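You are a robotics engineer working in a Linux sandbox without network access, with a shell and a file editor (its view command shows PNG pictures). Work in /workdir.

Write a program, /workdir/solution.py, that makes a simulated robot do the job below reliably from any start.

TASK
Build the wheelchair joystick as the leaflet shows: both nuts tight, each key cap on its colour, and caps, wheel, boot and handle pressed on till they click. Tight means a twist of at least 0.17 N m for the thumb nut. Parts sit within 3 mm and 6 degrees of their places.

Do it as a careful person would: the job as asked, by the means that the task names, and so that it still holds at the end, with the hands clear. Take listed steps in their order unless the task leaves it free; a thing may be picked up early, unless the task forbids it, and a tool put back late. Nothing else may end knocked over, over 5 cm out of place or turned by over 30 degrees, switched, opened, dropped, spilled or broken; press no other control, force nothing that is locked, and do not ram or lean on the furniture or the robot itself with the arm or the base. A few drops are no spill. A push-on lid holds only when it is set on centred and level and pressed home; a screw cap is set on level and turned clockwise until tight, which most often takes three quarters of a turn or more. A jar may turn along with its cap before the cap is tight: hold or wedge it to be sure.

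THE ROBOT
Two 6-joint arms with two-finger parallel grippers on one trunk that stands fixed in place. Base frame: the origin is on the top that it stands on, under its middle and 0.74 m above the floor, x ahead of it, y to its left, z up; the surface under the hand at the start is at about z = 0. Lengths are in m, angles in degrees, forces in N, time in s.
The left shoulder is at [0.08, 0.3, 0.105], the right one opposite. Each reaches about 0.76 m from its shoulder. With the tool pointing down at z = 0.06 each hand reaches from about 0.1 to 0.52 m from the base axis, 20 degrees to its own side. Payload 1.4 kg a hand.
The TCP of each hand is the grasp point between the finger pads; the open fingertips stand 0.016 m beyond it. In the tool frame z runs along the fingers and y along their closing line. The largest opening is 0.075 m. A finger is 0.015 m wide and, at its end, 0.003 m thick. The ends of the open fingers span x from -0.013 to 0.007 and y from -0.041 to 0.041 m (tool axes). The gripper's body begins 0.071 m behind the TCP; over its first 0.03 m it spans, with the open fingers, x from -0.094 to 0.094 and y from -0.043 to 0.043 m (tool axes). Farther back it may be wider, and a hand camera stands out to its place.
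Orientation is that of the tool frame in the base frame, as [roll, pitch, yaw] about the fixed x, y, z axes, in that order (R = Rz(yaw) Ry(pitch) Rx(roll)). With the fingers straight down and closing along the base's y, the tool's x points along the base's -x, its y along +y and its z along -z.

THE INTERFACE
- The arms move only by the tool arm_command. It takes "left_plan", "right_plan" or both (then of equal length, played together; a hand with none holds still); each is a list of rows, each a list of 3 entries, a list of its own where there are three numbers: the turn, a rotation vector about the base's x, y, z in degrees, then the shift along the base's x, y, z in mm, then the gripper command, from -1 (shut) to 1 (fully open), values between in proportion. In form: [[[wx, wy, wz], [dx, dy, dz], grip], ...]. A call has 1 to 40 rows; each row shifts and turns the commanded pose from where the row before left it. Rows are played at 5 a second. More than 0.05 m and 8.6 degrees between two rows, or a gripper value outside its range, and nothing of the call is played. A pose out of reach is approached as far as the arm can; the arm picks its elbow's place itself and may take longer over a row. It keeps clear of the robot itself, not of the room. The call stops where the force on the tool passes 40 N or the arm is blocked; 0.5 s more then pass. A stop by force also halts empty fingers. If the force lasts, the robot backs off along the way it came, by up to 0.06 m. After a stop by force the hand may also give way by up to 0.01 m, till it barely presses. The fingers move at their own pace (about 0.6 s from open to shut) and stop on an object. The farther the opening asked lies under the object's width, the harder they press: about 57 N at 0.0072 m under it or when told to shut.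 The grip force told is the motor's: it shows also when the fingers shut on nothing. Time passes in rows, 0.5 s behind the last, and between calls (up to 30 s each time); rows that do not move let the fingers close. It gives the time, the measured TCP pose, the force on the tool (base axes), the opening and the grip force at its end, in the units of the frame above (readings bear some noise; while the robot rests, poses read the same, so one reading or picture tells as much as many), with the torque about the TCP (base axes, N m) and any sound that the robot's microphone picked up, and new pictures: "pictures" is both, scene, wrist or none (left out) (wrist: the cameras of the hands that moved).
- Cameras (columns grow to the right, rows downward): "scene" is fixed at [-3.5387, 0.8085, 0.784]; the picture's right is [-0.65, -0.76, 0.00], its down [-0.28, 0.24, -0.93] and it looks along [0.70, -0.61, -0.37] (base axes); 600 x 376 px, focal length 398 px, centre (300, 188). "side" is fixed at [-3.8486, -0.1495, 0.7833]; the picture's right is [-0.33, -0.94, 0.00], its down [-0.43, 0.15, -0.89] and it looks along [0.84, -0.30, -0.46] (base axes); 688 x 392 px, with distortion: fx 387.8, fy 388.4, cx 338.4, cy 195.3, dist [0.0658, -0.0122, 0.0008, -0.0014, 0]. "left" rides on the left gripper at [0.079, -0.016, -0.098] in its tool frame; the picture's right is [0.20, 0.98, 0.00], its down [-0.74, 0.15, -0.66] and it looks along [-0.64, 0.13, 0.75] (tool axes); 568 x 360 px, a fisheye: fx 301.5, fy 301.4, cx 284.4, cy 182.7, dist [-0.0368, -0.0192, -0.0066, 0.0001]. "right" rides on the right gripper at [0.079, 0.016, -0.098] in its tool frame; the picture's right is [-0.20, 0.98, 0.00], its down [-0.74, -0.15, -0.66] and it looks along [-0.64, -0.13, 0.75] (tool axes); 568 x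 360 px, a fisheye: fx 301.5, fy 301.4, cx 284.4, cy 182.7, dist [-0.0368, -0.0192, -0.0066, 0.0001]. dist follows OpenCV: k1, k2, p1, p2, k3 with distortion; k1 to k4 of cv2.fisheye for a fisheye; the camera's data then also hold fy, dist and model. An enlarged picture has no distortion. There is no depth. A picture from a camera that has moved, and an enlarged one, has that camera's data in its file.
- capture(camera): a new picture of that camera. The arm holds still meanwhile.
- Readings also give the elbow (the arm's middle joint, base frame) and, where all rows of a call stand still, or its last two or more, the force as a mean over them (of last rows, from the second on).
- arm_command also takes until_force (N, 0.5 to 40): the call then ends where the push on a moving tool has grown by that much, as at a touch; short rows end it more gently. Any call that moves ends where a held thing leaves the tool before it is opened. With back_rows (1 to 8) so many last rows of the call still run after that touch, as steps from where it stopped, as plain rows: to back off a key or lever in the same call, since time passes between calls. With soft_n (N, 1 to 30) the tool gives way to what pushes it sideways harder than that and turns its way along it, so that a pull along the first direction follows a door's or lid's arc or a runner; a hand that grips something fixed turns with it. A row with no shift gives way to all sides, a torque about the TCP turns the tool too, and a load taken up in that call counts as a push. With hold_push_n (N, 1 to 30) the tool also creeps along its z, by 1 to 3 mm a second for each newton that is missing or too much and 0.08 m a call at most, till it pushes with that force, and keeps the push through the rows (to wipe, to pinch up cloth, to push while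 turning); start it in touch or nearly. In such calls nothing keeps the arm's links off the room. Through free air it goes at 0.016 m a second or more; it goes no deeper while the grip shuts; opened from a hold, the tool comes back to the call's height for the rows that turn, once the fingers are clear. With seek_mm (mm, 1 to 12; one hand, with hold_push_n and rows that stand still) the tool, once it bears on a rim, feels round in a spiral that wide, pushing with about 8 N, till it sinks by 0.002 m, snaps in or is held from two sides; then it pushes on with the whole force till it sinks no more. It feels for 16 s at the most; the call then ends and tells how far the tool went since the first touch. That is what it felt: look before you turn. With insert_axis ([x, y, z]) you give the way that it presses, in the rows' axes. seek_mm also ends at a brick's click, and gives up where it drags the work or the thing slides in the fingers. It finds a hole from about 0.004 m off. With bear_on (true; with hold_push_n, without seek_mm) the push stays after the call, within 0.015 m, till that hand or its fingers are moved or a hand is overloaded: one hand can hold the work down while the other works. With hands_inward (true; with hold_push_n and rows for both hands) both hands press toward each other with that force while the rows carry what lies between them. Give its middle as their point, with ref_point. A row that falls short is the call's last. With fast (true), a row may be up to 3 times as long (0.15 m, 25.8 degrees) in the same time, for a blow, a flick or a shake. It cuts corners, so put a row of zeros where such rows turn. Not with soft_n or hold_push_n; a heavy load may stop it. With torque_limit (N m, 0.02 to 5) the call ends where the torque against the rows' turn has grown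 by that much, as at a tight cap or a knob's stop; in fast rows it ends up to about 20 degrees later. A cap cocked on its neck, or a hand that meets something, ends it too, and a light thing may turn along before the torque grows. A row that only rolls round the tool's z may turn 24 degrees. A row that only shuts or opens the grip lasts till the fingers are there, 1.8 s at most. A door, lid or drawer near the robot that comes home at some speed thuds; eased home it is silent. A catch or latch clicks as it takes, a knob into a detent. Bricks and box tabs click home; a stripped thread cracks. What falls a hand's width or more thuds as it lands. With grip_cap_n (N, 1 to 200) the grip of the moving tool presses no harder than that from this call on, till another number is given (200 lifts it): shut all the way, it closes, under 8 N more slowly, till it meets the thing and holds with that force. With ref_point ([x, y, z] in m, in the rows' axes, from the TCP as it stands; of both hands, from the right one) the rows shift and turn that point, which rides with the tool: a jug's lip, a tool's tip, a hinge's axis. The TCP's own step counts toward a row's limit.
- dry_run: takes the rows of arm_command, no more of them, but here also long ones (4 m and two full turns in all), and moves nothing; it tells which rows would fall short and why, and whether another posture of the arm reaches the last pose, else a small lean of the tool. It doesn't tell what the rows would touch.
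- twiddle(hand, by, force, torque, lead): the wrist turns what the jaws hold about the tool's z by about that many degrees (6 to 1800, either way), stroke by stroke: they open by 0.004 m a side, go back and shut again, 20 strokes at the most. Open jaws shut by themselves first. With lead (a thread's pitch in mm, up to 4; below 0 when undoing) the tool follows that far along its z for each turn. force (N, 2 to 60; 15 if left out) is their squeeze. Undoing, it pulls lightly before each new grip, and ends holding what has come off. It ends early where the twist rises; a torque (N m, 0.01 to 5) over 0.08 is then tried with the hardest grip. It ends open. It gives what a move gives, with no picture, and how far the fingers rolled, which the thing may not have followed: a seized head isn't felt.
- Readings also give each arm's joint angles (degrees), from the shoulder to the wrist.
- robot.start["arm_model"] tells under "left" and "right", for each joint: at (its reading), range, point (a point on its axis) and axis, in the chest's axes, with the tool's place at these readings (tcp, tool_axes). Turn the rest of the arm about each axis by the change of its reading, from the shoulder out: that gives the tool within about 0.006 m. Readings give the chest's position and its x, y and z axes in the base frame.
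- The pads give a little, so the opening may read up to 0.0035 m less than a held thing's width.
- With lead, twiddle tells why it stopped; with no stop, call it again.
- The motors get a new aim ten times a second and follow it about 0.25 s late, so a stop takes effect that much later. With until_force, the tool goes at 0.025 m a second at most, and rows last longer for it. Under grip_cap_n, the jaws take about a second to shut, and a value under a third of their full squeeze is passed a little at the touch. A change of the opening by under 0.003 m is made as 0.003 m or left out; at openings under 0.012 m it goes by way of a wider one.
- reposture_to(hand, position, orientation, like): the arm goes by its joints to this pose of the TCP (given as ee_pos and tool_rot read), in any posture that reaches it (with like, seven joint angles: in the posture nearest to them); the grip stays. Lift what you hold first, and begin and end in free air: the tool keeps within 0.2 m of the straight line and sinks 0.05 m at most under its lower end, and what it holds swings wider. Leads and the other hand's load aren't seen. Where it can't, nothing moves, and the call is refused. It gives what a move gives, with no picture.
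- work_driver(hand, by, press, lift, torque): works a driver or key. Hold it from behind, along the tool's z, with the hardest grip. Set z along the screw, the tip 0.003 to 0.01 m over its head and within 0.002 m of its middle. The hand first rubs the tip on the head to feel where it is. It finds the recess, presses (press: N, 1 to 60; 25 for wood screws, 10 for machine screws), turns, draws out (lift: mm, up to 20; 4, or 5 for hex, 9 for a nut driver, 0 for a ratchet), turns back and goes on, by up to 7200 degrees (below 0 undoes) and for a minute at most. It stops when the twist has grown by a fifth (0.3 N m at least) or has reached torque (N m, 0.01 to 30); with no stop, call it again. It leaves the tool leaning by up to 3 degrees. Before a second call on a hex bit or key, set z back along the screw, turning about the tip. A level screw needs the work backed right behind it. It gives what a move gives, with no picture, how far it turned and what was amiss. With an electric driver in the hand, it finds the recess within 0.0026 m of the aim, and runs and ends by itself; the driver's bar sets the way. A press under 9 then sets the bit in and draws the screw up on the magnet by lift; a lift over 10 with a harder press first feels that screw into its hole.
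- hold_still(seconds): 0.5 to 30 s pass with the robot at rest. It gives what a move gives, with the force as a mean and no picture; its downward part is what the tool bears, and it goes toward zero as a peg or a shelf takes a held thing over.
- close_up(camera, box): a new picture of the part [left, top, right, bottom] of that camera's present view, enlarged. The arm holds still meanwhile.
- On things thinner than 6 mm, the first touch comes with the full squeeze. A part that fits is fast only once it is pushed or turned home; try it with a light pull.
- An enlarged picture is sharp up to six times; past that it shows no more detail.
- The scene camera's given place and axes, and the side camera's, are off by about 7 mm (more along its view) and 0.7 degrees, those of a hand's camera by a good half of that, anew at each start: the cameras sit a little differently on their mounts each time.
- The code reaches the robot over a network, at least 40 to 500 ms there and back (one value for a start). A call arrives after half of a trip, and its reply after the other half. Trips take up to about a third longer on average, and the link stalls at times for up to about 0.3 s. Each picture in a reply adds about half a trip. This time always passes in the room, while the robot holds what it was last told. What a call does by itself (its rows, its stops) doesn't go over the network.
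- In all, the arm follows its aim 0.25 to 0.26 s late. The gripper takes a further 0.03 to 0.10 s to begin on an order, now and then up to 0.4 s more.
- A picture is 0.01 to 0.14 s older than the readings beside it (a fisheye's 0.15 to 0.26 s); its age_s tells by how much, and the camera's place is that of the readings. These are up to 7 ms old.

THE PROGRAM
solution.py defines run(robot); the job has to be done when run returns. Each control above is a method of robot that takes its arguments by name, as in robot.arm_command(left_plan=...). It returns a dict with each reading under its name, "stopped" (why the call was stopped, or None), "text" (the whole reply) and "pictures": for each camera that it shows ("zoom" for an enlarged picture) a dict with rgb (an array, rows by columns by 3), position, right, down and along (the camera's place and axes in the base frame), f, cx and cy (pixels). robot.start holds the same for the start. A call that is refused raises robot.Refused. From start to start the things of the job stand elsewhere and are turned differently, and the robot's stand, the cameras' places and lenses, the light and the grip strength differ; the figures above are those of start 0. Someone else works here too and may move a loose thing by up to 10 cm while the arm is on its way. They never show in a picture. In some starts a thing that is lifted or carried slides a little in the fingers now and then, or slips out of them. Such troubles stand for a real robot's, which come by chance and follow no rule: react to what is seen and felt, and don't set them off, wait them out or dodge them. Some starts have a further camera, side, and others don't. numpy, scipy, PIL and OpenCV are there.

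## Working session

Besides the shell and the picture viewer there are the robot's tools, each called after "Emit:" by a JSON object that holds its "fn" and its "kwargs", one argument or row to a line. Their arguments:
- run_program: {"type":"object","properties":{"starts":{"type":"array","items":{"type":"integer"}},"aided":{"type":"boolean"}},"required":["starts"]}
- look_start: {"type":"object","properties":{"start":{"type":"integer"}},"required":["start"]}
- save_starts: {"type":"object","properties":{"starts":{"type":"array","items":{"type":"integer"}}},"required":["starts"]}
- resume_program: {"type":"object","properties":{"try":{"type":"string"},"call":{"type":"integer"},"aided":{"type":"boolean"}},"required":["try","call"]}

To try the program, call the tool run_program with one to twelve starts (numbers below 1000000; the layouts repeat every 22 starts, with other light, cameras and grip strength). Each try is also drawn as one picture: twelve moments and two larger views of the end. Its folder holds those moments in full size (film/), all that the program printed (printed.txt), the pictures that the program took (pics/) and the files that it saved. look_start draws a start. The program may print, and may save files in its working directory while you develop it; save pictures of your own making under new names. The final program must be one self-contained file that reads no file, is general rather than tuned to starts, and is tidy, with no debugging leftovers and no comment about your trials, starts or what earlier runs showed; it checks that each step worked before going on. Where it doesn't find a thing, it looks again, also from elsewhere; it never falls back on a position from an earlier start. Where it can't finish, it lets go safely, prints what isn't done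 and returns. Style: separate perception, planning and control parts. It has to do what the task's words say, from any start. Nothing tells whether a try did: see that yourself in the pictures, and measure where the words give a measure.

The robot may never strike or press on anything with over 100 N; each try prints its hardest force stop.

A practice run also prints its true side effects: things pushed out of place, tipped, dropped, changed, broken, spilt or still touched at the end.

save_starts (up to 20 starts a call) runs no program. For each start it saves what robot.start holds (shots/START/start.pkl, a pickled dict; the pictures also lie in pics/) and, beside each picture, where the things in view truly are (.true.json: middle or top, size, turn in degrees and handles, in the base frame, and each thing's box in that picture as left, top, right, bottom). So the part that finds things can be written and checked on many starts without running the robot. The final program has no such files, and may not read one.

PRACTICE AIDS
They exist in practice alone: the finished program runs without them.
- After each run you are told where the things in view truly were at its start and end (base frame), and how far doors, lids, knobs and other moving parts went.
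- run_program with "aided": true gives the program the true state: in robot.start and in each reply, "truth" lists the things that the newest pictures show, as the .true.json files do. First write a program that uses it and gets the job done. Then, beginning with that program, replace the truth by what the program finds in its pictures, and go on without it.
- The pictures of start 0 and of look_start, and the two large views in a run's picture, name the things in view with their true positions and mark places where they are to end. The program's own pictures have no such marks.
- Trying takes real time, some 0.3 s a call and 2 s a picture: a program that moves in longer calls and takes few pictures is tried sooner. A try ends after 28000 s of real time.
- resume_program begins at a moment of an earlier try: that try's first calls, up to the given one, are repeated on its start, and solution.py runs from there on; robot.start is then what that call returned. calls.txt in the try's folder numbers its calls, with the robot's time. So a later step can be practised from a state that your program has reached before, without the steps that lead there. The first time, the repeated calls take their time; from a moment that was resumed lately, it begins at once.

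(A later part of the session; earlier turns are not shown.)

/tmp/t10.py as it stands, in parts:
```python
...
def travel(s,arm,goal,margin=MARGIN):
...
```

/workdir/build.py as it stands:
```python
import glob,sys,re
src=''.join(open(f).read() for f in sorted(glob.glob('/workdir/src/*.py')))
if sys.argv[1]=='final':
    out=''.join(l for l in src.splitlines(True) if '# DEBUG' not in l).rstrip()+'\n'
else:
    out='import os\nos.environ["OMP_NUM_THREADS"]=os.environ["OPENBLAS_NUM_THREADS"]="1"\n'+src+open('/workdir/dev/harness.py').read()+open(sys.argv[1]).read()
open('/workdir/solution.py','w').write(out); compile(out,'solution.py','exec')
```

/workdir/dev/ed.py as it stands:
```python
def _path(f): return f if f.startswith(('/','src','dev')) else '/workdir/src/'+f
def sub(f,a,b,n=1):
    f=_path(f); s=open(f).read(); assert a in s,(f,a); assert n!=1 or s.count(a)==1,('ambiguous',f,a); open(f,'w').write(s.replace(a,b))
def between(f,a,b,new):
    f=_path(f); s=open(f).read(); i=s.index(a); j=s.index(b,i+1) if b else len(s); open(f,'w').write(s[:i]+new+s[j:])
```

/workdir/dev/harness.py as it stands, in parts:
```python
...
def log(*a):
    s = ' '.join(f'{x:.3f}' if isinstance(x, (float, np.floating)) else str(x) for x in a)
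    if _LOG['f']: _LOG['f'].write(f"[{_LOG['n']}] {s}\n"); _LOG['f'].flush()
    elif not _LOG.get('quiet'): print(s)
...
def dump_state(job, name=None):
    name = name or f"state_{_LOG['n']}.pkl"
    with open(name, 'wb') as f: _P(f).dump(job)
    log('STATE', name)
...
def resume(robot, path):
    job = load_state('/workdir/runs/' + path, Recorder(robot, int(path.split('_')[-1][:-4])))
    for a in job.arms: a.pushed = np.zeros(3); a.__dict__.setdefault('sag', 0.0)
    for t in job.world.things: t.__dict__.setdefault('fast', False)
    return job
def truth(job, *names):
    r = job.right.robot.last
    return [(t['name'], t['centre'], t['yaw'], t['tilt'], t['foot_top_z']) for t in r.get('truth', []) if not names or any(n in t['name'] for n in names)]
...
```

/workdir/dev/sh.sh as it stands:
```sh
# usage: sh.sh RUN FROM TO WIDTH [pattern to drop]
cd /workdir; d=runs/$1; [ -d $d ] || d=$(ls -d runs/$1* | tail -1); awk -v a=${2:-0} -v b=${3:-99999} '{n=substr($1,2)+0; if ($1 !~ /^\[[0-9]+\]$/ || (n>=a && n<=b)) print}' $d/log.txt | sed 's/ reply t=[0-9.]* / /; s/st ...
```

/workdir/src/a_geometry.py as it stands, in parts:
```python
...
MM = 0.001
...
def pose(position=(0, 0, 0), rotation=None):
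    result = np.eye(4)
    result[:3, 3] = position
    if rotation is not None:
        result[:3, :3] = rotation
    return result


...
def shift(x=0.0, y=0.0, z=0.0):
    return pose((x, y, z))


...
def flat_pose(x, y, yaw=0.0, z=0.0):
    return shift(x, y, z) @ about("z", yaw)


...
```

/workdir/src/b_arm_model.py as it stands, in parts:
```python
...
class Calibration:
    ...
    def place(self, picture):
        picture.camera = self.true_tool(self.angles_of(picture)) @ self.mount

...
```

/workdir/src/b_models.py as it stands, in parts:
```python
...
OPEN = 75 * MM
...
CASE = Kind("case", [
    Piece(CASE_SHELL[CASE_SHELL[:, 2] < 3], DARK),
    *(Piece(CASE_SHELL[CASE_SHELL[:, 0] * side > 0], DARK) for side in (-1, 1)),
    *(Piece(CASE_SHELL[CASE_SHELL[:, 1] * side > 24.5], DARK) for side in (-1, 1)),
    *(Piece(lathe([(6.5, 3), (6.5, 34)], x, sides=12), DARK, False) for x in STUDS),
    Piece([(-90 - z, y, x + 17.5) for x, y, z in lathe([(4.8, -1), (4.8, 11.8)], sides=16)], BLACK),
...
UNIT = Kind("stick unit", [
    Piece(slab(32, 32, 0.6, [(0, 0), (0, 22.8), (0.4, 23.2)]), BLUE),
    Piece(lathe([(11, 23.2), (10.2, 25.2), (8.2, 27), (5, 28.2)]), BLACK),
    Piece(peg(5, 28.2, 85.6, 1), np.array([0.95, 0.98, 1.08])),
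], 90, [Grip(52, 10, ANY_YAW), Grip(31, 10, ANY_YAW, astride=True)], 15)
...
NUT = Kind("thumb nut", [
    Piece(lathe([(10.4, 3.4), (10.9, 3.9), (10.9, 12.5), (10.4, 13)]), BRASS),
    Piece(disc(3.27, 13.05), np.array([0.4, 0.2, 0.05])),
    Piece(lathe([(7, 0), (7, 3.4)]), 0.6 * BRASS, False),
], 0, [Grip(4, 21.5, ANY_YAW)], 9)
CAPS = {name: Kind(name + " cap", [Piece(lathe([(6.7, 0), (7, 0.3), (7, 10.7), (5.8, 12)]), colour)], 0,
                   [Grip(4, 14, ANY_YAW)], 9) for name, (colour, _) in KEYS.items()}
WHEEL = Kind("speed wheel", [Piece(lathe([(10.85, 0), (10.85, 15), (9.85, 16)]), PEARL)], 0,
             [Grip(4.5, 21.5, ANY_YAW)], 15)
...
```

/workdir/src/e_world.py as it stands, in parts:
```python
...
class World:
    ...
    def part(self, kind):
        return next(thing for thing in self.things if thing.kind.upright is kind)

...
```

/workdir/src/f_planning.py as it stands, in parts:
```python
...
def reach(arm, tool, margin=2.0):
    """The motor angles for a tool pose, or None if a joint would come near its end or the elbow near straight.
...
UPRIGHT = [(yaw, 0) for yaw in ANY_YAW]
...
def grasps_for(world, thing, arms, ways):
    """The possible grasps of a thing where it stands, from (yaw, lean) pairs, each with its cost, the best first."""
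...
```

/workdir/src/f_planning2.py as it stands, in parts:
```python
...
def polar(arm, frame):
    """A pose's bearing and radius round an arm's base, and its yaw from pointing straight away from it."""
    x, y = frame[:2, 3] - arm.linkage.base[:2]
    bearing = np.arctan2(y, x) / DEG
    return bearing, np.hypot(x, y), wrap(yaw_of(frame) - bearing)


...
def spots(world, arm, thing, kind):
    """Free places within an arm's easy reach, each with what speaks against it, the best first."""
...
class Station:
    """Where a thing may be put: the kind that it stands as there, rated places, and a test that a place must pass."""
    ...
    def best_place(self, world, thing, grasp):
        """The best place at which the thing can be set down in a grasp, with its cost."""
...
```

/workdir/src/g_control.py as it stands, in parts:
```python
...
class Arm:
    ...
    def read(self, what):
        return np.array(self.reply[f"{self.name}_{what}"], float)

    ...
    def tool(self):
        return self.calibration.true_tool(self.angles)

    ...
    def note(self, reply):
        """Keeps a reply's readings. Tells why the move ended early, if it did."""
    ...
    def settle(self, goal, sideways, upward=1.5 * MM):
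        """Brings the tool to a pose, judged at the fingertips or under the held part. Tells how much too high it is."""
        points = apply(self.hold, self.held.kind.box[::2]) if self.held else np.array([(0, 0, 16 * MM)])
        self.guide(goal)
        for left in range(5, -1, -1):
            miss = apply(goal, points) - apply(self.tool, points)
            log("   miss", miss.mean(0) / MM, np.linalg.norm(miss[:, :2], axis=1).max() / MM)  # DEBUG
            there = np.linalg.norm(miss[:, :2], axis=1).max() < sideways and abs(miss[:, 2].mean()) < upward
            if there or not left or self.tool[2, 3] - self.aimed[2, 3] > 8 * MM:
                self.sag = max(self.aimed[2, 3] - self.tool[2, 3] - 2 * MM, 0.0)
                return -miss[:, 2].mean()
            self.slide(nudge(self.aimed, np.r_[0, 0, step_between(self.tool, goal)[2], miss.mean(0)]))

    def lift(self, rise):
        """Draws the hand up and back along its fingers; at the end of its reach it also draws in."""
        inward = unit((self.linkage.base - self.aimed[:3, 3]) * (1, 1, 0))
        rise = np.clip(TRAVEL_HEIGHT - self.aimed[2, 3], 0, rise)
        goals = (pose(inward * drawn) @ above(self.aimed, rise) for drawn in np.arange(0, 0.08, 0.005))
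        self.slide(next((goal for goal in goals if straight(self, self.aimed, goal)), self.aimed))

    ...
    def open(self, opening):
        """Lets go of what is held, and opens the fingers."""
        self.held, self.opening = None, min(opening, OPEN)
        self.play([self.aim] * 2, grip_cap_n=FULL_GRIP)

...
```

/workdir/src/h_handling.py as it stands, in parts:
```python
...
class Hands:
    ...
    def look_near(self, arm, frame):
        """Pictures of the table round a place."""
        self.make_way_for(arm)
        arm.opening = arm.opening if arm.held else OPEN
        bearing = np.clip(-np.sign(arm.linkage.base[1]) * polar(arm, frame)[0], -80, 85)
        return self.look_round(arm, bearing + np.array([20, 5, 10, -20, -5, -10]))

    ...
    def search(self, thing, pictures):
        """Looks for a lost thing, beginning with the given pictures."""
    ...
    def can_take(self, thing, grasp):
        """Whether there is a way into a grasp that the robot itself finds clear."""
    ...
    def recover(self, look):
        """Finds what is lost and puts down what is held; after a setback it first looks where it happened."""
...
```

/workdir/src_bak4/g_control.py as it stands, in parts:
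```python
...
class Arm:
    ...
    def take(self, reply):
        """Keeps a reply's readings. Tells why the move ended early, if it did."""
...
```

Emit:
{"fn": "run_program", "kwargs": {
  "starts": [45,47,48,51,52,53,54,55,56,57,59,71],
  "aided": true
}}

```text
start 45: the program ran to its end; ended at 1683 s after 839 calls; force stops 0; side effects: none; picture: runs/040_start45/film.png
truly, at the start (base frame, m): joystick case middle [0.259, -0.133, 0.028], turned 10.0 degrees; stick unit middle [0.327, -0.038, 0.043], turned 76.0 degrees; joystick cover middle [0.291, 0.203, 0.01], turned 178.0 degrees; thumb nut middle [0.264, 0.093, 0.007], turned 131.0 degrees; thumb nut middle [0.382, -0.442, 0.007], turned 5.0 degrees; key cap middle [0.437, -0.317, 0.006], turned -53.0 degrees; key cap middle [0.353, 0.04, 0.006], turned 94.0 degrees; speed wheel middle [0.409, -0.112, 0.008], turned 61.0 degrees; stick handle middle [0.393, -0.028, 0.014], turned -179.0 degrees; calculator middle [0.64, 0.4, 0.01], turned -98.0 degrees; joystick leaflet middle [0.599, 0.025, 0.133], turned -94.0 degrees; ruler middle [0.66, -0.47, 0.002], turned -82.0 degrees
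truly, at the end (base frame, m): joystick case middle [0.268, -0.48, 0.028], turned -44.0 degrees; stick unit middle [0.289, -0.5, 0.047], turned -44.0 degrees; joystick cover middle [0.269, -0.48, 0.043], turned -44.0 degrees; thumb nut middle [0.323, -0.533, 0.05], turned -24.0 degrees; thumb nut middle [0.213, -0.426, 0.05], turned -34.0 degrees; key cap middle [0.272, -0.458, 0.05], turned -11.0 degrees; key cap middle [0.26, -0.471, 0.05], turned -61.0 degrees; key cap middle [0.247, -0.484, 0.05], turned 125.0 degrees; speed wheel middle [0.238, -0.45, 0.053], turned -9.0 degrees; rubber boot middle [0.29, -0.5, 0.057], turned 60.0 degrees; stick handle middle [0.289, -0.5, 0.099], turned 134.0 degrees; target ball middle [0.233, 0.792, 0.035], turned -90.0 degrees
calls 839 clock 1682.8 cpu 139

start 47: the program ran to its end; ended at 1701 s after 805 calls; force stops 0; side effects: none; picture: runs/040_start47/film.png
truly, at the start (base frame, m): joystick case middle [0.171, -0.207, 0.028], turned -89.0 degrees; stick unit middle [0.354, -0.334, 0.043], turned -40.0 degrees; circuit board middle [0.28, -0.164, 0.01], turned 127.0 degrees; joystick cover middle [0.37, 0.092, 0.01], turned -101.0 degrees; thumb nut middle [0.312, -0.075, 0.007], turned -149.0 degrees; thumb nut middle [0.377, -0.391, 0.007], turned -2.0 degrees; key cap middle [0.379, -0.24, 0.006], turned 95.0 degrees; key cap middle [0.256, -0.259, 0.006], turned -75.0 degrees; speed wheel middle [0.355, -0.134, 0.008], turned 124.0 degrees; rubber boot middle [0.391, -0.072, 0.013], turned -137.0 degrees; joystick leaflet middle [0.563, -0.101, 0.133], turned -90.0 degrees; calculator middle [0.64, 0.3, 0.01], turned -98.0 degrees; ruler middle [0.66, -0.57, 0.002], turned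 -82.0 degrees; target ball middle [0.233, 0.692, 0.035], turned -90.0 degrees
truly, at the end (base frame, m): joystick case middle [0.308, -0.464, 0.028], turned -33.0 degrees; stick unit middle [0.332, -0.481, 0.047], turned -33.0 degrees; joystick cover middle [0.308, -0.464, 0.043], turned -33.0 degrees; thumb nut middle [0.244, -0.422, 0.05], turned 107.0 degrees; thumb nut middle [0.372, -0.506, 0.05], turned -43.0 degrees; key cap middle [0.307, -0.443, 0.05], turned 139.0 degrees; key cap middle [0.298, -0.458, 0.05], turned -32.0 degrees; key cap middle [0.288, -0.473, 0.05], turned 144.0 degrees; speed wheel middle [0.272, -0.441, 0.053], turned 55.0 degrees; rubber boot middle [0.333, -0.481, 0.057], turned 138.0 degrees; stick handle middle [0.332, -0.481, 0.099], turned 164.0 degrees; target ball middle [0.233, 0.692, 0.035], turned -90.0 degrees; target ball middle [0.157, 0.736, 0.035], turned -90.0 degrees; target ball middle [0.233, 0.78, 0.035], turned -90.0 degrees; ball holder middle [0.195, 0.78, 0.006], turned -90.0 degrees
calls 805 clock 1700.9 cpu 148

start 48: the program ran to its end; ended at 1583 s after 791 calls; force stops 0; side effects: none; picture: runs/040_start48/film.png
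truly, at the start (base frame, m): joystick case middle [0.258, -0.181, 0.028], turned 91.0 degrees; stick unit middle [0.178, -0.142, 0.043], turned -56.0 degrees; circuit board middle [0.279, -0.02, 0.01], turned 92.0 degrees; joystick cover middle [0.401, 0.015, 0.01], turned 116.0 degrees; thumb nut middle [0.246, -0.617, 0.007], turned -23.0 degrees; thumb nut middle [0.409, -0.207, 0.007], turned -67.0 degrees; key cap middle [0.442, -0.432, 0.006], turned -169.0 degrees; key cap middle [0.341, -0.216, 0.006], turned 44.0 degrees; key cap middle [0.214, -0.479, 0.006], turned -132.0 degrees; speed wheel middle [0.427, -0.387, 0.008], turned -72.0 degrees; rubber boot middle [0.369, -0.297, 0.013], turned 28.0 degrees; joystick leaflet middle [0.584, -0.163, 0.133], turned -88.0 degrees; calculator middle [0.64, 0.2, 0.01], turned -98.0 degrees; target ball middle [0.233, 0.592, 0.035], turned -90.0 degrees; cone holder middle [0.355, 0.69, 0.011], turned -90.0 degrees; target ball middle [0.157, 0.636, 0.035], turned -90.0 degrees
truly, at the end (base frame, m): joystick case middle [0.306, -0.125, 0.028], turned 37.0 degrees; stick unit middle [0.33, -0.107, 0.047], turned -53.0 degrees; circuit board middle [0.281, -0.144, 0.018], turned 37.0 degrees; joystick cover middle [0.305, -0.126, 0.043], turned 37.0 degrees; thumb nut middle [0.245, -0.172, 0.05], turned 44.0 degrees; thumb nut middle [0.368, -0.079, 0.05], turned -65.0 degrees; key cap middle [0.285, -0.119, 0.05], turned -23.0 degrees; key cap middle [0.296, -0.133, 0.05], turned 151.0 degrees; key cap middle [0.307, -0.147, 0.05], turned 48.0 degrees; speed wheel middle [0.271, -0.152, 0.053], turned 4.0 degrees; rubber boot middle [0.329, -0.107, 0.057], turned 71.0 degrees; stick handle middle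 [0.33, -0.107, 0.099], turned -145.0 degrees; target ball middle [0.233, 0.592, 0.035], turned -90.0 degrees; target ball middle [0.157, 0.636, 0.035], turned -90.0 degrees; target ball middle [0.233, 0.68, 0.035], turned -90.0 degrees; ball holder middle [0.195, 0.68, 0.006], turned -90.0 degrees
calls 791 clock 1582.5 cpu 145

start 51: the program ran to its end; ended at 1534 s after 765 calls; force stops 0; side effects: none; picture: runs/040_start51/film.png
truly, at the start (base frame, m): joystick case middle [0.263, -0.191, 0.028], turned -44.0 degrees; stick unit middle [0.333, -0.138, 0.043], turned 125.0 degrees; circuit board middle [0.232, -0.366, 0.01], turned -41.0 degrees; joystick cover middle [0.148, 0.028, 0.01], turned 142.0 degrees; thumb nut middle [0.269, -0.067, 0.007], turned -107.0 degrees; thumb nut middle [0.435, -0.204, 0.007], turned 27.0 degrees; key cap middle [0.327, -0.3, 0.006], turned 16.0 degrees; key cap middle [0.441, -0.331, 0.006], turned 60.0 degrees; key cap middle [0.39, -0.235, 0.006], turned -57.0 degrees; speed wheel middle [0.346, -0.358, 0.008], turned -69.0 degrees; rubber boot middle [0.63, -0.267, 0.013], turned 127.0 degrees; stick handle middle [0.425, -0.267, 0.014], turned 57.0 degrees; calculator middle [0.24, 0.382, 0.01], turned -53.0 degrees; joystick leaflet middle [0.456, 0.076, 0.133], turned -41.0 degrees
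truly, at the end (base frame, m): joystick case middle [0.277, -0.501, 0.028], turned -31.0 degrees; stick unit middle [0.303, -0.517, 0.047], turned 60.0 degrees; circuit board middle [0.25, -0.486, 0.018], turned -31.0 degrees; joystick cover middle [0.276, -0.501, 0.043], turned -30.0 degrees; thumb nut middle [0.211, -0.462, 0.05], turned 154.0 degrees; thumb nut middle [0.344, -0.541, 0.05], turned -62.0 degrees; key cap middle [0.275, -0.48, 0.05], turned 86.0 degrees; key cap middle [0.266, -0.495, 0.05], turned 124.0 degrees; key cap middle [0.257, -0.511, 0.05], turned -45.0 degrees; speed wheel middle [0.239, -0.48, 0.053], turned -88.0 degrees; rubber boot middle [0.302, -0.517, 0.057], turned 126.0 degrees; stick handle middle [0.303, -0.517, 0.099], turned 153.0 degrees; calculator middle [0.24, 0.382, 0.01], turned -53.0 degrees; joystick leaflet middle [0.456, 0.076, 0.133], turned -41.0 degrees
Setback with the rubber boot: the rubber boot is not where it was.
calls 765 clock 1533.5 cpu 140

start 52: the program ran to its end; ended at 1752 s after 816 calls; force stops 0; side effects: none; picture: runs/040_start52/film.png
truly, at the start (base frame, m): joystick case middle [0.19, -0.096, 0.028], turned 11.0 degrees; stick unit middle [0.379, -0.319, 0.043], turned 122.0 degrees; joystick cover middle [0.356, 0.051, 0.01], turned -82.0 degrees; thumb nut middle [0.196, -0.388, 0.007], turned -104.0 degrees; key cap middle [0.327, -0.292, 0.006], turned 41.0 degrees; key cap middle [0.422, -0.193, 0.006], turned -133.0 degrees; rubber boot middle [0.302, -0.455, 0.013], turned 144.0 degrees; stick handle middle [0.261, -0.633, 0.014], turned -81.0 degrees; joystick leaflet middle [0.585, -0.26, 0.133], turned -79.0 degrees; calculator middle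 [0.64, 0.2, 0.01], turned -98.0 degrees; target ball middle [0.233, 0.592, 0.035], turned -90.0 degrees; cone holder middle [0.355, 0.69, 0.011], turned -90.0 degrees; target ball middle [0.157, 0.636, 0.035], turned -90.0 degrees; target ball middle [0.233, 0.68, 0.035], turned -90.0 degrees; ball holder middle [0.195, 0.68, 0.006], turned -90.0 degrees
truly, at the end (base frame, m): joystick case middle [0.323, -0.373, 0.028], turned -27.0 degrees; stick unit middle [0.349, -0.387, 0.047], turned 63.0 degrees; joystick cover middle [0.323, -0.373, 0.043], turned -27.0 degrees; thumb nut middle [0.254, -0.338, 0.05], turned -21.0 degrees; thumb nut middle [0.392, -0.408, 0.05], turned -108.0 degrees; key cap middle [0.321, -0.352, 0.05], turned 78.0 degrees; key cap middle [0.312, -0.368, 0.05], turned 3.0 degrees; speed wheel middle [0.285, -0.354, 0.053], turned 64.0 degrees; rubber boot middle [0.35, -0.387, 0.057], turned -177.0 degrees; stick handle middle [0.349, -0.387, 0.099], turned 159.0 degrees; target ball middle [0.233, 0.592, 0.035], turned -90.0 degrees; target ball middle [0.157, 0.636, 0.035], turned -90.0 degrees; target ball middle [0.233, 0.68, 0.035], turned -90.0 degrees; ball holder middle [0.195, 0.68, 0.006], turned -90.0 degrees; joystick leaflet middle [0.585, -0.26, 0.133], turned -79.0 degrees; cone holder middle [0.355, 0.69, 0.011], turned -90.0 degrees
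Setback with the cover: the cover slipped out of the fingers.
calls 816 clock 1752.4 cpu 142

start 53: the program ran to its end; ended at 1975 s after 913 calls; force stops 0; side effects: none; picture: runs/040_start53/film.png
truly, at the start (base frame, m): joystick case middle [0.356, -0.21, 0.028], turned -49.0 degrees; stick unit middle [0.121, 0.028, 0.043], turned -40.0 degrees; circuit board middle [0.358, -0.056, 0.01], turned -143.0 degrees; joystick cover middle [0.239, 0.023, 0.01], turned 123.0 degrees; thumb nut middle [0.23, -0.127, 0.007], turned -3.0 degrees; thumb nut middle [0.559, -0.333, 0.007], turned 116.0 degrees; key cap middle [0.245, -0.275, 0.006], turned 140.0 degrees; key cap middle [0.203, -0.288, 0.006], turned 67.0 degrees; speed wheel middle [0.421, -0.378, 0.008], turned -140.0 degrees; rubber boot middle [0.187, -0.347, 0.013], turned 124.0 degrees; stick handle middle [0.495, -0.393, 0.014], turned -46.0 degrees; calculator middle [0.24, 0.382, 0.01], turned -53.0 degrees; joystick leaflet middle [0.542, 0.02, 0.133], turned -33.0 degrees
truly, at the end (base frame, m): joystick case middle [0.354, -0.288, 0.028], turned 3.0 degrees; stick unit middle [0.383, -0.286, 0.047], turned 3.0 degrees; circuit board middle [0.323, -0.29, 0.018], turned 3.0 degrees; joystick cover middle [0.354, -0.288, 0.043], turned 3.0 degrees; thumb nut middle [0.277, -0.292, 0.05], turned -77.0 degrees; thumb nut middle [0.431, -0.284, 0.05], turned 69.0 degrees; key cap middle [0.341, -0.271, 0.05], turned -140.0 degrees; key cap middle [0.342, -0.289, 0.05], turned 104.0 degrees; key cap middle [0.343, -0.307, 0.05], turned 76.0 degrees; speed wheel middle [0.311, -0.29, 0.053], turned -128.0 degrees; rubber boot middle [0.384, -0.286, 0.057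], turned -121.0 degrees; stick handle middle [0.383, -0.286, 0.099], turned -177.0 degrees; calculator middle [0.24, 0.382, 0.01], turned -53.0 degrees
Setback with the thumb nut: something keeps the fingers from the thumb nut.
Setback with the rubber boot: the rubber boot is not where it was.
calls 913 clock 1975.0 cpu 188

start 54: the program ran to its end; ended at 1679 s after 841 calls; force stops 0; side effects: none; picture: runs/040_start54/film.png
truly, at the start (base frame, m): joystick case middle [0.24, -0.334, 0.028], turned -36.0 degrees; stick unit middle [0.357, -0.137, 0.043], turned 131.0 degrees; joystick cover middle [0.205, 0.057, 0.01], turned 76.0 degrees; thumb nut middle [0.624, -0.34, 0.007], turned 21.0 degrees; key cap middle [0.529, -0.383, 0.006], turned -25.0 degrees; key cap middle [0.451, -0.206, 0.006], turned 37.0 degrees; speed wheel middle [0.309, -0.249, 0.008], turned -71.0 degrees; rubber boot middle [0.271, -0.529, 0.013], turned 2.0 degrees; stick handle middle [0.388, -0.276, 0.014], turned 29.0 degrees; calculator middle [0.24, 0.311, 0.01], turned -53.0 degrees; joystick leaflet middle [0.548, -0.058, 0.133], turned -49.0 degrees
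truly, at the end (base frame, m): joystick case middle [0.319, -0.411, 0.028], turned -21.0 degrees; stick unit middle [0.347, -0.421, 0.047], turned 69.0 degrees; circuit board middle [0.29, -0.399, 0.018], turned -21.0 degrees; joystick cover middle [0.318, -0.411, 0.043], turned -20.0 degrees; thumb nut middle [0.247, -0.384, 0.05], turned -176.0 degrees; key cap middle [0.313, -0.39, 0.05], turned -49.0 degrees; key cap middle [0.307, -0.407, 0.05], turned -101.0 degrees; key cap middle [0.301, -0.424, 0.05], turned 122.0 degrees; speed wheel middle [0.278, -0.396, 0.053], turned -94.0 degrees; rubber boot middle [0.347, -0.422, 0.057], turned 32.0 degrees; stick handle middle [0.347, -0.421, 0.099], turned 159.0 degrees; calculator middle [0.24, 0.311, 0.01], turned -53.0 degrees
Setback with the thumb nut: the thumb nut slipped out of the fingers.
calls 841 clock 1678.9 cpu 135

start 55: the program ran to its end; ended at 1778 s after 827 calls; force stops 0; side effects: none; picture: runs/040_start55/film.png
truly, at the start (base frame, m): joystick case middle [0.261, -0.168, 0.028], turned -85.0 degrees; stick unit middle [0.127, -0.112, 0.043], turned -117.0 degrees; circuit board middle [0.116, -0.028, 0.01], turned -130.0 degrees; joystick cover middle [0.35, 0.004, 0.01], turned -2.0 degrees; thumb nut middle [0.275, -0.363, 0.007], turned 144.0 degrees; key cap middle [0.33, -0.21, 0.006], turned 36.0 degrees; key cap middle [0.323, -0.096, 0.006], turned -124.0 degrees; key cap middle [0.466, -0.489, 0.006], turned 84.0 degrees; speed wheel middle [0.349, -0.165, 0.008], turned 123.0 degrees; rubber boot middle [0.34, -0.264, 0.013], turned 166.0 degrees; stick handle middle [0.414, -0.198, 0.014], turned 143.0 degrees; joystick leaflet middle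 [0.599, -0.137, 0.133], turned -91.0 degrees; calculator middle [0.64, 0.3, 0.01], turned -98.0 degrees; ruler middle [0.66, -0.57, 0.002], turned -82.0 degrees; target ball middle [0.233, 0.692, 0.035], turned -90.0 degrees
truly, at the end (base frame, m): joystick case middle [0.243, -0.517, 0.028], turned -53.0 degrees; stick unit middle [0.261, -0.541, 0.047], turned 127.0 degrees; circuit board middle [0.225, -0.492, 0.018], turned -53.0 degrees; joystick cover middle [0.243, -0.517, 0.043], turned -53.0 degrees; thumb nut middle [0.197, -0.455, 0.05], turned 78.0 degrees; thumb nut middle [0.289, -0.579, 0.05], turned 113.0 degrees; key cap middle [0.25, -0.497, 0.05], turned 23.0 degrees; key cap middle [0.236, -0.507, 0.05], turned -132.0 degrees; key cap middle [0.222, -0.518, 0.05], turned -176.0 degrees; speed wheel middle [0.218, -0.483, 0.053], turned 18.0 degrees; rubber boot middle [0.261, -0.541, 0.057], turned 102.0 degrees; stick handle middle [0.261, -0.541, 0.099], turned 119.0 degrees; target ball middle [0.233, 0.692, 0.035], turned -90.0 degrees; target ball middle [0.157, 0.736, 0.035], turned -90.0 degrees; target ball middle [0.233, 0.78, 0.035], turned -90.0 degrees; ball holder middle [0.195, 0.78, 0.006], turned -90.0 degrees
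Setback with the circuit board: the circuit board slipped out of the fingers.
calls 827 clock 1778.0 cpu 148

start 56: the program ran to its end; ended at 1865 s after 870 calls; force stops 0; side effects: none; picture: runs/040_start56/film.png
truly, at the start (base frame, m): joystick case middle [0.128, 0.15, 0.028], turned 7.0 degrees; stick unit middle [0.151, 0.307, 0.043], turned -30.0 degrees; circuit board middle [0.307, 0.199, 0.01], turned 2.0 degrees; joystick cover middle [0.313, 0.408, 0.01], turned -27.0 degrees; thumb nut middle [0.316, 0.259, 0.007], turned 132.0 degrees; thumb nut middle [0.166, -0.059, 0.007], turned -116.0 degrees; key cap middle [0.267, 0.105, 0.006], turned 133.0 degrees; key cap middle [0.376, 0.272, 0.006], turned 165.0 degrees; key cap middle [0.318, -0.1, 0.006], turned -69.0 degrees; speed wheel middle [0.418, -0.113, 0.008], turned 35.0 degrees; rubber boot middle [0.419, 0.207, 0.013], turned 147.0 degrees; stick handle middle [0.245, -0.19, 0.014], turned -169.0 degrees; joystick leaflet middle [0.603, 0.16, 0.133], turned -79.0 degrees; ruler middle [0.66, -0.27, 0.002], turned -82.0 degrees; calculator middle [0.64, 0.6, 0.01], turned -98.0 degrees
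truly, at the end (base frame, m): joystick case middle [0.359, -0.309, 0.028], turned -1.0 degrees; stick unit middle [0.389, -0.31, 0.047], turned -91.0 degrees; circuit board middle [0.328, -0.308, 0.018], turned -2.0 degrees; joystick cover middle [0.359, -0.309, 0.043], turned -1.0 degrees; thumb nut middle [0.436, -0.31, 0.05], turned -25.0 degrees; thumb nut middle [0.282, -0.307, 0.05], turned 154.0 degrees; key cap middle [0.348, -0.291, 0.05], turned 110.0 degrees; key cap middle [0.347, -0.309, 0.05], turned 138.0 degrees; key cap middle [0.347, -0.327, 0.05], turned -15.0 degrees; speed wheel middle [0.316, -0.308, 0.053], turned 4.0 degrees; rubber boot middle [0.389, -0.31, 0.057], turned 55.0 degrees; stick handle middle [0.389, -0.31, 0.099], turned -178.0 degrees
calls 870 clock 1865.3 cpu 150

start 57: the program ran to its end; ended at 1736 s after 792 calls; force stops 0; side effects: none; picture: runs/040_start57/film.png
truly, at the start (base frame, m): joystick case middle [0.184, 0.01, 0.028], turned 1.0 degrees; stick unit middle [0.281, -0.1, 0.043], turned -95.0 degrees; circuit board middle [0.377, -0.008, 0.01], turned 17.0 degrees; joystick cover middle [0.262, 0.163, 0.01], turned 49.0 degrees; thumb nut middle [0.322, -0.237, 0.007], turned -3.0 degrees; thumb nut middle [0.436, -0.314, 0.007], turned -4.0 degrees; key cap middle [0.225, -0.148, 0.006], turned 70.0 degrees; key cap middle [0.239, -0.285, 0.006], turned 163.0 degrees; speed wheel middle [0.389, -0.099, 0.008], turned 124.0 degrees; rubber boot middle [0.363, -0.163, 0.013], turned 15.0 degrees; stick handle middle [0.256, -0.198, 0.014], turned 80.0 degrees; calculator middle [0.64, 0.4, 0.01], turned -98.0 degrees; joystick leaflet middle [0.589, -0.028, 0.133],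 turned -84.0 degrees; ruler middle [0.66, -0.47, 0.002], turned -82.0 degrees
truly, at the end (base frame, m): joystick case middle [0.319, -0.416, 0.028], turned -34.0 degrees; stick unit middle [0.344, -0.432, 0.047], turned 146.0 degrees; joystick cover middle [0.319, -0.416, 0.043], turned -34.0 degrees; thumb nut middle [0.383, -0.459, 0.05], turned -76.0 degrees; thumb nut middle [0.255, -0.373, 0.05], turned -55.0 degrees; key cap middle [0.319, -0.395, 0.05], turned 135.0 degrees; key cap middle [0.309, -0.41, 0.05], turned 37.0 degrees; key cap middle [0.299, -0.425, 0.05], turned -139.0 degrees; speed wheel middle [0.283, -0.392, 0.053], turned 58.0 degrees; rubber boot middle [0.344, -0.433, 0.057], turned -36.0 degrees; stick handle middle [0.344, -0.432, 0.099], turned 146.0 degrees
calls 792 clock 1736.4 cpu 130

start 59: the program ran to its end; ended at 2035 s after 967 calls; force stops 0; side effects: none; picture: runs/040_start59/film.png
truly, at the start (base frame, m): joystick case middle [0.233, -0.001, 0.028], turned 160.0 degrees; stick unit middle [0.262, -0.116, 0.043], turned 14.0 degrees; circuit board middle [0.115, 0.173, 0.01], turned -125.0 degrees; joystick cover middle [0.333, 0.341, 0.01], turned 83.0 degrees; thumb nut middle [0.239, -0.295, 0.007], turned -11.0 degrees; key cap middle [0.393, -0.05, 0.006], turned 144.0 degrees; key cap middle [0.248, 0.16, 0.006], turned 177.0 degrees; rubber boot middle [0.308, 0.14, 0.013], turned -127.0 degrees; stick handle middle [0.399, -0.197, 0.014], turned -167.0 degrees; joystick leaflet middle [0.552, 0.144, 0.133], turned -86.0 degrees; ruler middle [0.66, -0.37, 0.002], turned -82.0 degrees; calculator middle [0.64, 0.5, 0.01], turned -98.0 degrees
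truly, at the end (base frame, m): joystick case middle [0.337, -0.408, 0.028], turned -16.0 degrees; stick unit middle [0.365, -0.417, 0.047], turned -15.0 degrees; joystick cover middle [0.337, -0.408, 0.043], turned -15.0 degrees; thumb nut middle [0.263, -0.388, 0.05], turned -73.0 degrees; thumb nut middle [0.411, -0.429, 0.05], turned -47.0 degrees; key cap middle [0.33, -0.388, 0.05], turned 172.0 degrees; key cap middle [0.325, -0.405, 0.05], turned -113.0 degrees; key cap middle [0.32, -0.422, 0.05], turned -60.0 degrees; speed wheel middle [0.295, -0.397, 0.053], turned 82.0 degrees; rubber boot middle [0.366, -0.416, 0.057], turned 135.0 degrees; stick handle middle [0.365, -0.417, 0.099], turned 165.0 degrees; joystick leaflet middle [0.552, 0.144, 0.133], turned -86.0 degrees
Setback with the circuit board: the case slipped out of the fingers.
calls 967 clock 2034.7 cpu 172

start 71: the program ran to its end; ended at 1958 s after 907 calls; force stops 0; side effects: none; picture: runs/040_start71/film.png
truly, at the start (base frame, m): joystick case middle [0.272, -0.135, 0.028], turned 76.0 degrees; joystick cover middle [0.191, -0.047, 0.01], turned -138.0 degrees; thumb nut middle [0.55, -0.428, 0.007], turned -50.0 degrees; key cap middle [0.297, -0.296, 0.006], turned 6.0 degrees; key cap middle [0.472, -0.195, 0.006], turned 82.0 degrees; key cap middle [0.401, -0.24, 0.006], turned -93.0 degrees; speed wheel middle [0.244, -0.339, 0.008], turned -26.0 degrees; rubber boot middle [0.267, -0.396, 0.013], turned -151.0 degrees; stick handle middle [0.442, -0.332, 0.014], turned 103.0 degrees; calculator middle [0.24, 0.382, 0.01], turned -53.0 degrees; joystick leaflet middle [0.461, 0.051, 0.133], turned -58.0 degrees
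truly, at the end (base frame, m): joystick case middle [0.282, -0.145, 0.028], turned 33.0 degrees; stick unit middle [0.307, -0.129, 0.047], turned 123.0 degrees; circuit board middle [0.257, -0.161, 0.018], turned 34.0 degrees; joystick cover middle [0.283, -0.145, 0.043], turned 33.0 degrees; thumb nut middle [0.347, -0.103, 0.05], turned -18.0 degrees; thumb nut middle [0.218, -0.187, 0.05], turned -81.0 degrees; key cap middle [0.263, -0.136, 0.05], turned 117.0 degrees; key cap middle [0.273, -0.151, 0.05], turned -107.0 degrees; key cap middle [0.283, -0.166, 0.05], turned 21.0 degrees; speed wheel middle [0.247, -0.168, 0.053], turned 11.0 degrees; rubber boot middle [0.308, -0.128, 0.057], turned -95.0 degrees; stick handle middle [0.307, -0.129, 0.099], turned -151.0 degrees; calculator middle [0.24, 0.382, 0.01], turned -53.0 degrees; joystick leaflet middle [0.461, 0.051, 0.133], turned -58.0 degrees
calls 907 clock 1958.3 cpu 192
```

```bash
cd /workdir; grep -n -B22 "SETBACK something" runs/040_start53/log.txt | grep -vE "candidate|dry" | sed 's/reply t=[0-9.]*//; s/stop=None//' | awk '{$1=$1};1' | cut -c1-200; echo; grep -B8 "slipped out" runs/040_start5[2459]/log.txt | grep -E "TRUTH|SETB|PUT|TAKE" | cut -c1-150; echo; grep -h "TRUTH" runs/04*/log.txt runs/037*/log.txt | grep -vE "joystick c|stick |circuit|nut|cap|wheel|boot" | head
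```

```text
627-[403] REL [('stick unit', [29.7, 0.9, 47.0], 1.0, 0), ('circuit board', [-30.4, -0.2, 18.0], 0.0, 0), ('joystick cover', [-0.0, 0.0, 44.0], 0.0, 0), ('thumb nut', [-77.1, 0.6, 50.0], -80.0, 0)]
628-[403] STATE state_403.pkl
629-[403] STEP thumb nut
631-[404] TAKE thumb nut [ 555.18 -331.02 -0.03] right 0 12 43.500
633-[406] right z=43.2 lag=[ 0.09 0.2 0.08 -0.03 -2.37 -2.71] F=[ 1.9 -0.1 -0.2] Tz=[0.02 0.02 0.02] w=43 gf=0.0
634-[407] look thumb nut [-0.06 -0.09 0.52 0.21 0.77 0.23] 1.000 1.000 90.746 z 0.201
635-[408] right z=38.7 lag=[ 0.03 0.02 -0.29 0.56 -2.42 -2.16] F=[ 0.9 -1.1 -0.1] Tz=[0.03 0.02 0. ] w=43 gf=0.1
636-[409] right z=28.2 lag=[-0.23 -0.13 0.01 0.85 -1.99 -2.07] F=[1.3 0.2 0.1] Tz=[ 0.01 -0.01 0.02] w=43 gf=0.1
637-[410] right z=24.4 lag=[-0.21 -0.41 0.16 0.86 -2.33 1.22] F=[0.2 0.5 0.7] Tz=[0.01 0. 0. ] w=43 gf=0.1
638-[410] miss [-0. 0.33 -3.28] 0.326
639-[411] right z=19.0 lag=[-0.22 -0.43 0.02 1.55 -1.86 -0.88] F=[ 0. -0.4 0.9] Tz=[-0.03 0.01 0.01] w=43 gf=0.1
640-[411] miss [-0.63 -0.46 2.12] 0.778
641-[412] right z=18.5 lag=[-0.18 -0.24 -0.12 1.03 -1.91 -3.49] F=[-0.3 0.2 -0.3] Tz=[0.02 0. 0.02] w=43 gf=0.1
642-[412] miss [0.61 0.03 2.62] 0.610
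643-[413] right z=24.0 lag=[-0.21 -0.46 -0.26 1.16 -1.74 -0.6 ] F=[-1.2 -0.4 -0.8] Tz=[ 0. 0.01 -0.02] w=43 gf=0.0
644-[413] miss [-0.1 -0.15 -2.88] 0.182
645-[414] right z=19.3 lag=[-0.26 -0.16 0.07 0.34 -2.09 -2.41] F=[ 1. -0.4 0.2] Tz=[ 0. 0. -0.04] w=43 gf=0.1
646-[414] miss [0.94 0.32 1.81] 0.991
647-[415] right z=24.3 lag=[-0.22 -0.48 -0.07 1.54 -1.72 0.78] F=[-0.9 -0.4 -0.1] Tz=[0.02 0.02 0.01] w=43 gf=0.1
648-[415] miss [-1.19 -0.35 -3.17] 1.239
649:[415] SETBACK something keeps the fingers from the thumb nut

runs/040_start52/log.txt-[241]       TRUTH joystick cover [355.  52.  31.] yaw -82.000 tilt 0 moved [-1.  1. 21.]
runs/040_start52/log.txt-[241] PUT cover [275.7 -91.4   0. ] 24.000
runs/040_start52/log.txt-[243]       TRUTH joystick cover [294. -44.  10.] yaw -10.000 tilt 0 moved [-61. -96. -21.]
runs/040_start52/log.txt:[243] SETBACK the cover slipped out of the fingers
runs/040_start54/log.txt-[447]       TRUTH thumb nut [ 320. -169.    7.] yaw 43.000 tilt 0 moved [1. 0. 0.]
runs/040_start54/log.txt-[449]       TRUTH thumb nut [ 319. -169.   31.] yaw 43.000 tilt 0 moved [-1.  0. 24.]
runs/040_start54/log.txt-[451]       TRUTH thumb nut [ 268. -134.   12.] yaw -10.000 tilt 67 moved [-51.  35. -19.]
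runs/040_start54/log.txt:[451] SETBACK the thumb nut slipped out of the fingers
runs/040_start55/log.txt-[166] PUT circuit board [158.79   4.24   0.  ] 132.000
runs/040_start55/log.txt-[167]       TRUTH circuit board [118. -26.  34.] yaw -130.000 tilt 0 moved [0. 1. 0.]
runs/040_start55/log.txt-[168]       TRUTH circuit board [ 214. -157.  214.] yaw 105.000 tilt 20 moved [  96. -131.  180.]
runs/040_start55/log.txt-[169]       TRUTH circuit board [168.   2.  10.] yaw 132.000 tilt 0 moved [ -46.  159. -204.]
runs/040_start55/log.txt:[169] SETBACK the circuit board slipped out of the fingers
runs/040_start59/log.txt-[220]       TRUTH joystick case [232.  -4.  48.] yaw 160.000 tilt 1 moved [-1. -3. 20.]
runs/040_start59/log.txt-[220] PUT case [ 318.29 -431.66    0.  ] -17.000
runs/040_start59/log.txt-[222]       TRUTH joystick case [ 368. -332.   28.] yaw 26.000 tilt 0 moved [ 136. -328.  -20.]
runs/040_start59/log.txt:[222] SETBACK the case slipped out of the fingers
```

```bash
cd /workdir && for d in runs/040_*; do grep " REL" $d/log.txt | tail -1 | sed 's/np.float64//g; s/.*REL//' | python3 -c "
import sys
L=eval(sys.stdin.read())
print('$d'[5:],' '.join(f'{n.split()[-1]}({p[0]:.0f},{p[1]:.0f},{p[2]:.0f}|{t})' for n,p,y,t in L), [y for n,p,y,t in L if n.split()[-1] in ('board','unit','cover')])"; done; grep -h twists runs/040*/log.txt | sed 's/.*twists//' | awk '{print $(NF-1), $NF}' | tr '\n' ';'
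```

```text
040_start45 unit(29,0,47|0) cover(1,1,43|0) nut(76,0,50|0) nut(-77,1,50|0) cap(-12,19,50|0) cap(-12,-18,50|0) cap(-12,1,50|1) wheel(-42,1,53|1) handle(29,0,99|0) boot(30,1,57|0) board(-22,-5,18|0) [0.0, 0.0, 0.0]
040_start47 unit(29,-1,47|0) board(-25,-3,18|0) cover(0,0,43|0) nut(-76,0,50|0) nut(76,-0,50|0) cap(-12,17,50|0) cap(-12,-0,50|0) cap(-12,-18,50|1) wheel(-43,-0,53|1) boot(30,-1,57|0) handle(29,-1,99|0) [0.0, -1.0, 0.0]
040_start48 unit(30,-0,47|0) board(-31,-0,18|0) cover(-1,-0,43|0) nut(-77,-1,50|0) nut(77,-1,50|0) cap(-13,17,50|0) cap(-13,-0,50|1) cap(-12,-18,50|1) wheel(-44,-0,53|0) boot(29,0,57|0) handle(30,-0,99|0) [-90.0, 0.0, 0.0]
040_start51 unit(30,-0,47|0) board(-31,-1,18|0) cover(-1,-0,43|0) nut(-77,-1,50|0) nut(78,0,50|0) cap(-12,17,50|1) cap(-12,-0,50|0) cap(-12,-19,50|1) wheel(-43,-2,53|0) boot(30,-1,57|1) handle(30,-0,99|0) [91.0, 0.0, 1.0]
040_start52 unit(30,-1,47|0) cover(0,0,43|0) nut(77,0,50|0) nut(-77,-0,50|0) cap(-11,18,50|1) cap(-12,-0,50|0) cap(-12,-18,50|0) boot(30,-0,57|0) handle(30,-1,99|0) board(-19,-4,18|0) wheel(-42,-0,53|0) [90.0, 0.0, 0.0]
040_start53 unit(29,0,47|0) board(-31,-0,18|0) cover(0,0,43|0) nut(-77,0,50|0) nut(77,-0,50|0) cap(-12,-18,50|0) cap(-12,-0,50|0) cap(-12,18,50|0) wheel(-43,0,53|1) boot(30,0,57|0) handle(29,0,99|0) [0.0, 0.0, 0.0]
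040_start54 unit(30,1,47|0) cover(-1,-0,43|0) nut(77,1,50|0) nut(-77,-1,50|0) cap(-13,18,50|1) cap(-12,-19,50|0) cap(-13,-1,50|1) wheel(-44,-1,53|1) boot(30,-0,57|0) handle(30,1,99|0) board(-31,1,18|0) [90.0, 1.0, 0.0]
040_start55 unit(30,-0,47|0) board(-31,1,18|0) cover(0,-0,43|0) nut(-77,1,50|0) nut(77,-1,50|0) cap(-12,18,50|0) cap(-12,0,50|0) cap(-12,-17,50|0) wheel(-42,0,53|0) boot(30,-0,57|0) handle(30,-0,99|0) [-180.0, 0.0, 0.0]
040_start56 unit(30,-0,47|0) board(-31,0,18|0) cover(0,-0,43|0) nut(77,0,50|0) nut(-77,1,50|0) cap(-11,18,50|1) cap(-12,-0,50|1) cap(-12,-18,50|1) wheel(-43,0,53|0) boot(30,-0,57|0) handle(30,-0,99|0) [-90.0, -1.0, 0.0]
040_start57 unit(30,1,47|0) board(-19,-18,18|0) cover(0,0,43|0) nut(77,0,50|0) nut(-77,-0,50|0) cap(-12,-1,50|1) cap(-12,-19,50|1) cap(-12,17,50|0) wheel(-43,-0,53|0) boot(30,-0,57|1) handle(30,1,99|0) [-180.0, 6.0, 0.0]
040_start59 unit(29,-1,47|0) board(-31,-1,18|0) cover(0,0,43|0) nut(77,0,50|0) nut(-77,-1,50|0) cap(-12,17,50|0) cap(-12,-18,50|0) cap(-12,-0,50|0) boot(30,0,57|0) handle(29,-1,99|1) wheel(-43,-1,53|0) [0.0, 1.0, 1.0]
040_start71 cover(1,-0,43|0) nut(77,-0,50|0) nut(-76,-0,50|0) cap(-11,18,50|1) cap(-11,-0,50|1) cap(-11,-18,50|1) wheel(-42,-0,53|0) boot(31,0,57|0) handle(30,-0,99|0) board(-30,0,18|0) unit(30,-0,47|0) [0.0, 1.0, 90.0]
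0.24 0.31];0.3 ];0.28 0.36];0.29 0.32];0.24 0.33];0.27 0.36];0.26 0.34];0.28 0.32];0.23 0.32];0.3 ];0.3 ];0.23 0.33];0.24 0.32];0.25 0.32];0.3 ];0.29 0.35];0.27 0.31];0.25 0.32];0.24 0.34];0.25 0.34];0.3 ];0.25 0.31];0.22 0.38];0.3 ];
```

```bash
cd /workdir && sh dev/sh.sh 040_start54 449 485 220 "dry|right z" | head -60
```

```text
[449] TRUTH thumb nut [319. -169. 31.] yaw 43.000 tilt 0 moved [-1. 0. 24.]
[451] TRUTH thumb nut [268. -134. 12.] yaw -10.000 tilt 67 moved [-51. 35. -19.]
[451] SETBACK the thumb nut slipped out of the fingers
[452] TRUTH thumb nut [278. -143. 7.] yaw -10.000 tilt 0 moved [10. -9. -5.]
[465] review lying handle [-0.21 0.35 0.05 0.75 -0.83 -1.05] 0.984 0.976
[465] review speed wheel [0.01 -0.01 9.54 -0.53 -0.75 0.53] 0.660 0.543
[465] review green cap [0.01 0. 5.25 1.45 -0.84 -1.68] 0.950 0.876
[465] review yellow cap [0.04 -0.05 -9.1 -0.18 0.02 -0.97] 1.000 1.000
[465] review red cap [-0.02 0.01 8.28 -0.71 -0.88 0.15] 0.883 0.818
[465] candidate thumb nut [282.5 -135. 0. ] 0.933 0.751 196.972 -0.694
[465] FOUND thumb nut [282.28 -134.3 -0.12] -1.707
[465] STEP thumb nut
[466] TAKE thumb nut [282.28 -134.3 -0.12] right 45 0 43.500
[469] look thumb nut [0.01 0. -0.12 0.14 0.44 0.07] 0.897 0.894 84.689 z -0.054
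[472] miss [0.64 -0.76 0.08] 0.994
[474] in hand thumb nut firm [-0.01 0.05 0.01 0.19 0.18 0.03] 0.778 slid [-0.01 0.05 0.01 0.19 0.18 0.03] 0.778
[475] TRUTH thumb nut [277. -143. 31.] yaw -11.000 tilt 0 moved [-1. 0. 24.]
[477] TRUTH thumb nut [401. -418. 73.] yaw -73.000 tilt 1 moved [124. -275. 42.]
[478] in hand thumb nut firm [-0. 0.03 0.01 -0. 0.09 -0.05] 0.682 slid [-0.01 -0. 0.01 -0.01 0.09 -0.04] 0.685
[479] look cover [0. 0.04 -0.2 -0.12 -0.49 -0.13] 1.000 1.000 134.722 z 33.934
[480] spigot [0.26 0.5 -0. ] 0.950 0.893 28.215
[481] TRUTH thumb nut [393. -440. 66.] yaw -73.000 tilt 0 moved [-8. -22. -7.]
[481] miss [0.83 -0.95 2.17] 1.279
[482] TRUTH thumb nut [393. -440. 65.] yaw -73.000 tilt 0 moved [0. 0. -1.]
[482] miss [0.15 -0.69 -0.31] 0.723
[483] in hand thumb nut firm [-0.01 0.03 -0. -0. -0.04 0.38] 0.974 slid [-0.01 0.03 -0. -0. -0.04 0.38] 0.974
[483] look cover [-0.13 -0.13 -0.03 0.03 -0.19 0.32] 0.987 0.984 142.976 z 34.258
[484] TRUTH thumb nut [393. -442. 63.] yaw -74.000 tilt 0 moved [0. -2. -2.]
[484] miss [-0.25 0.53 1.94] 0.610
[485] TRUTH thumb nut [393. -441. 63.] yaw -74.000 tilt 0 moved [0. 1. 0.]
[485] miss [0.19 0.13 1.26] 0.263
```

```bash
cd /workdir && cat > /tmp/e.py <<'E'
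exec(open('/workdir/dev/ed.py').read())
sub('g_control.py','''        """Brings the tool to a pose, judged at the fingertips or under the held part. Tells how much too high it is."""
''','''        """Brings the tool to a pose, judged at the fingertips or under the held part. Tells how much too high it is.

        Joints that stick may jump past the right height, so less is asked of it with each try.
        """
''')
sub('g_control.py','''        for left in range(5, -1, -1):
''','''        for left in range(5, -1, -1):
            leeway = upward + max(3 - left, 0) * 0.5 * MM
''')
sub('g_control.py','abs(miss[:, 2].mean()) < upward','-upward < miss[:, 2].mean() < leeway')
sub('g_control.py','so less is asked of it with each try','so the later tries may end a little lower')
E
python3 /tmp/e.py; ls runs/040_start57/*.pkl | sort -t_ -k3 -n | head -3; cat > /tmp/x_drop.py <<'E'
def run(robot):
    job = resume(robot, STATE); w=job.world; arm=job.right; rng=np.random.default_rng(1)
    c=w.part(CASE)
    for kind,name in ((NUT,'thumb nut'),(CAPS['green'],'key cap'),(CAPS['red'],'key cap'),(WHEEL,'speed wheel'),(UNIT,'stick unit')):
        t=min([t for t in w.things if t.kind is kind],key=lambda t:polar(arm,t.pose)[1]); res=[]
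        for k in range(8):
            try:
                job.recover(look=False)
                g=next(g for _,g in grasps_for(w,t,[arm],UPRIGHT) if job.can_take(t,g))
                job.take(t,g)
                st=Station(kind,spots(w,arm,t,kind)); place=st.best_place(w,t,g)[1]
                goal=shift(z=26*MM)@place@g.tool
                a=rng.uniform(0,6.28); d=np.array([np.cos(a),np.sin(a),0])
                job.travel(arm,pose(-d*0.05)@goal)
                path=[arm.linkage.tool(reach(arm,pose(d*s)@goal,0.0)) for s in np.arange(-0.032,0.06,0.018)]
                rows=arm.rows(path)
                for r in rows[1:]: r[2]=2*g.opening/OPEN-1
                arm.held=None; arm.opening=g.opening
                r=arm.robot.arm_command(right_plan=rows); arm.aim=path[-1]; arm.note(r); arm.lift(0.05)
                pics=job.look_near(arm,place)
                e=min(arm.robot.truth[name],key=lambda e:np.linalg.norm(e[0][:2]-place[:2,3]/MM))
                res.append((e[2],int(np.linalg.norm(e[0][:2]-place[:2,3]/MM))))
                t.pose=place
                if e[2]>8:
                    t.pose=flat_pose(*(e[0][:2]*MM)); log('TOPPLED',name,e); break
                t.lost=True; job.search(t,pics)
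            except Setback as s: res.append(str(s)); job.recover(look=True)
        print(kind.name,res)
    dump_state(job)
E
```

```text
runs/040_start57/calls.pkl
runs/040_start57/state_139.pkl
runs/040_start57/state_187.pkl
```

```bash
cd /workdir && (echo "STATE='040_start57/state_139.pkl'"; cat /tmp/x_drop.py) > /tmp/x.py && python3 build.py /tmp/x.py
```

```text
(no output)
```

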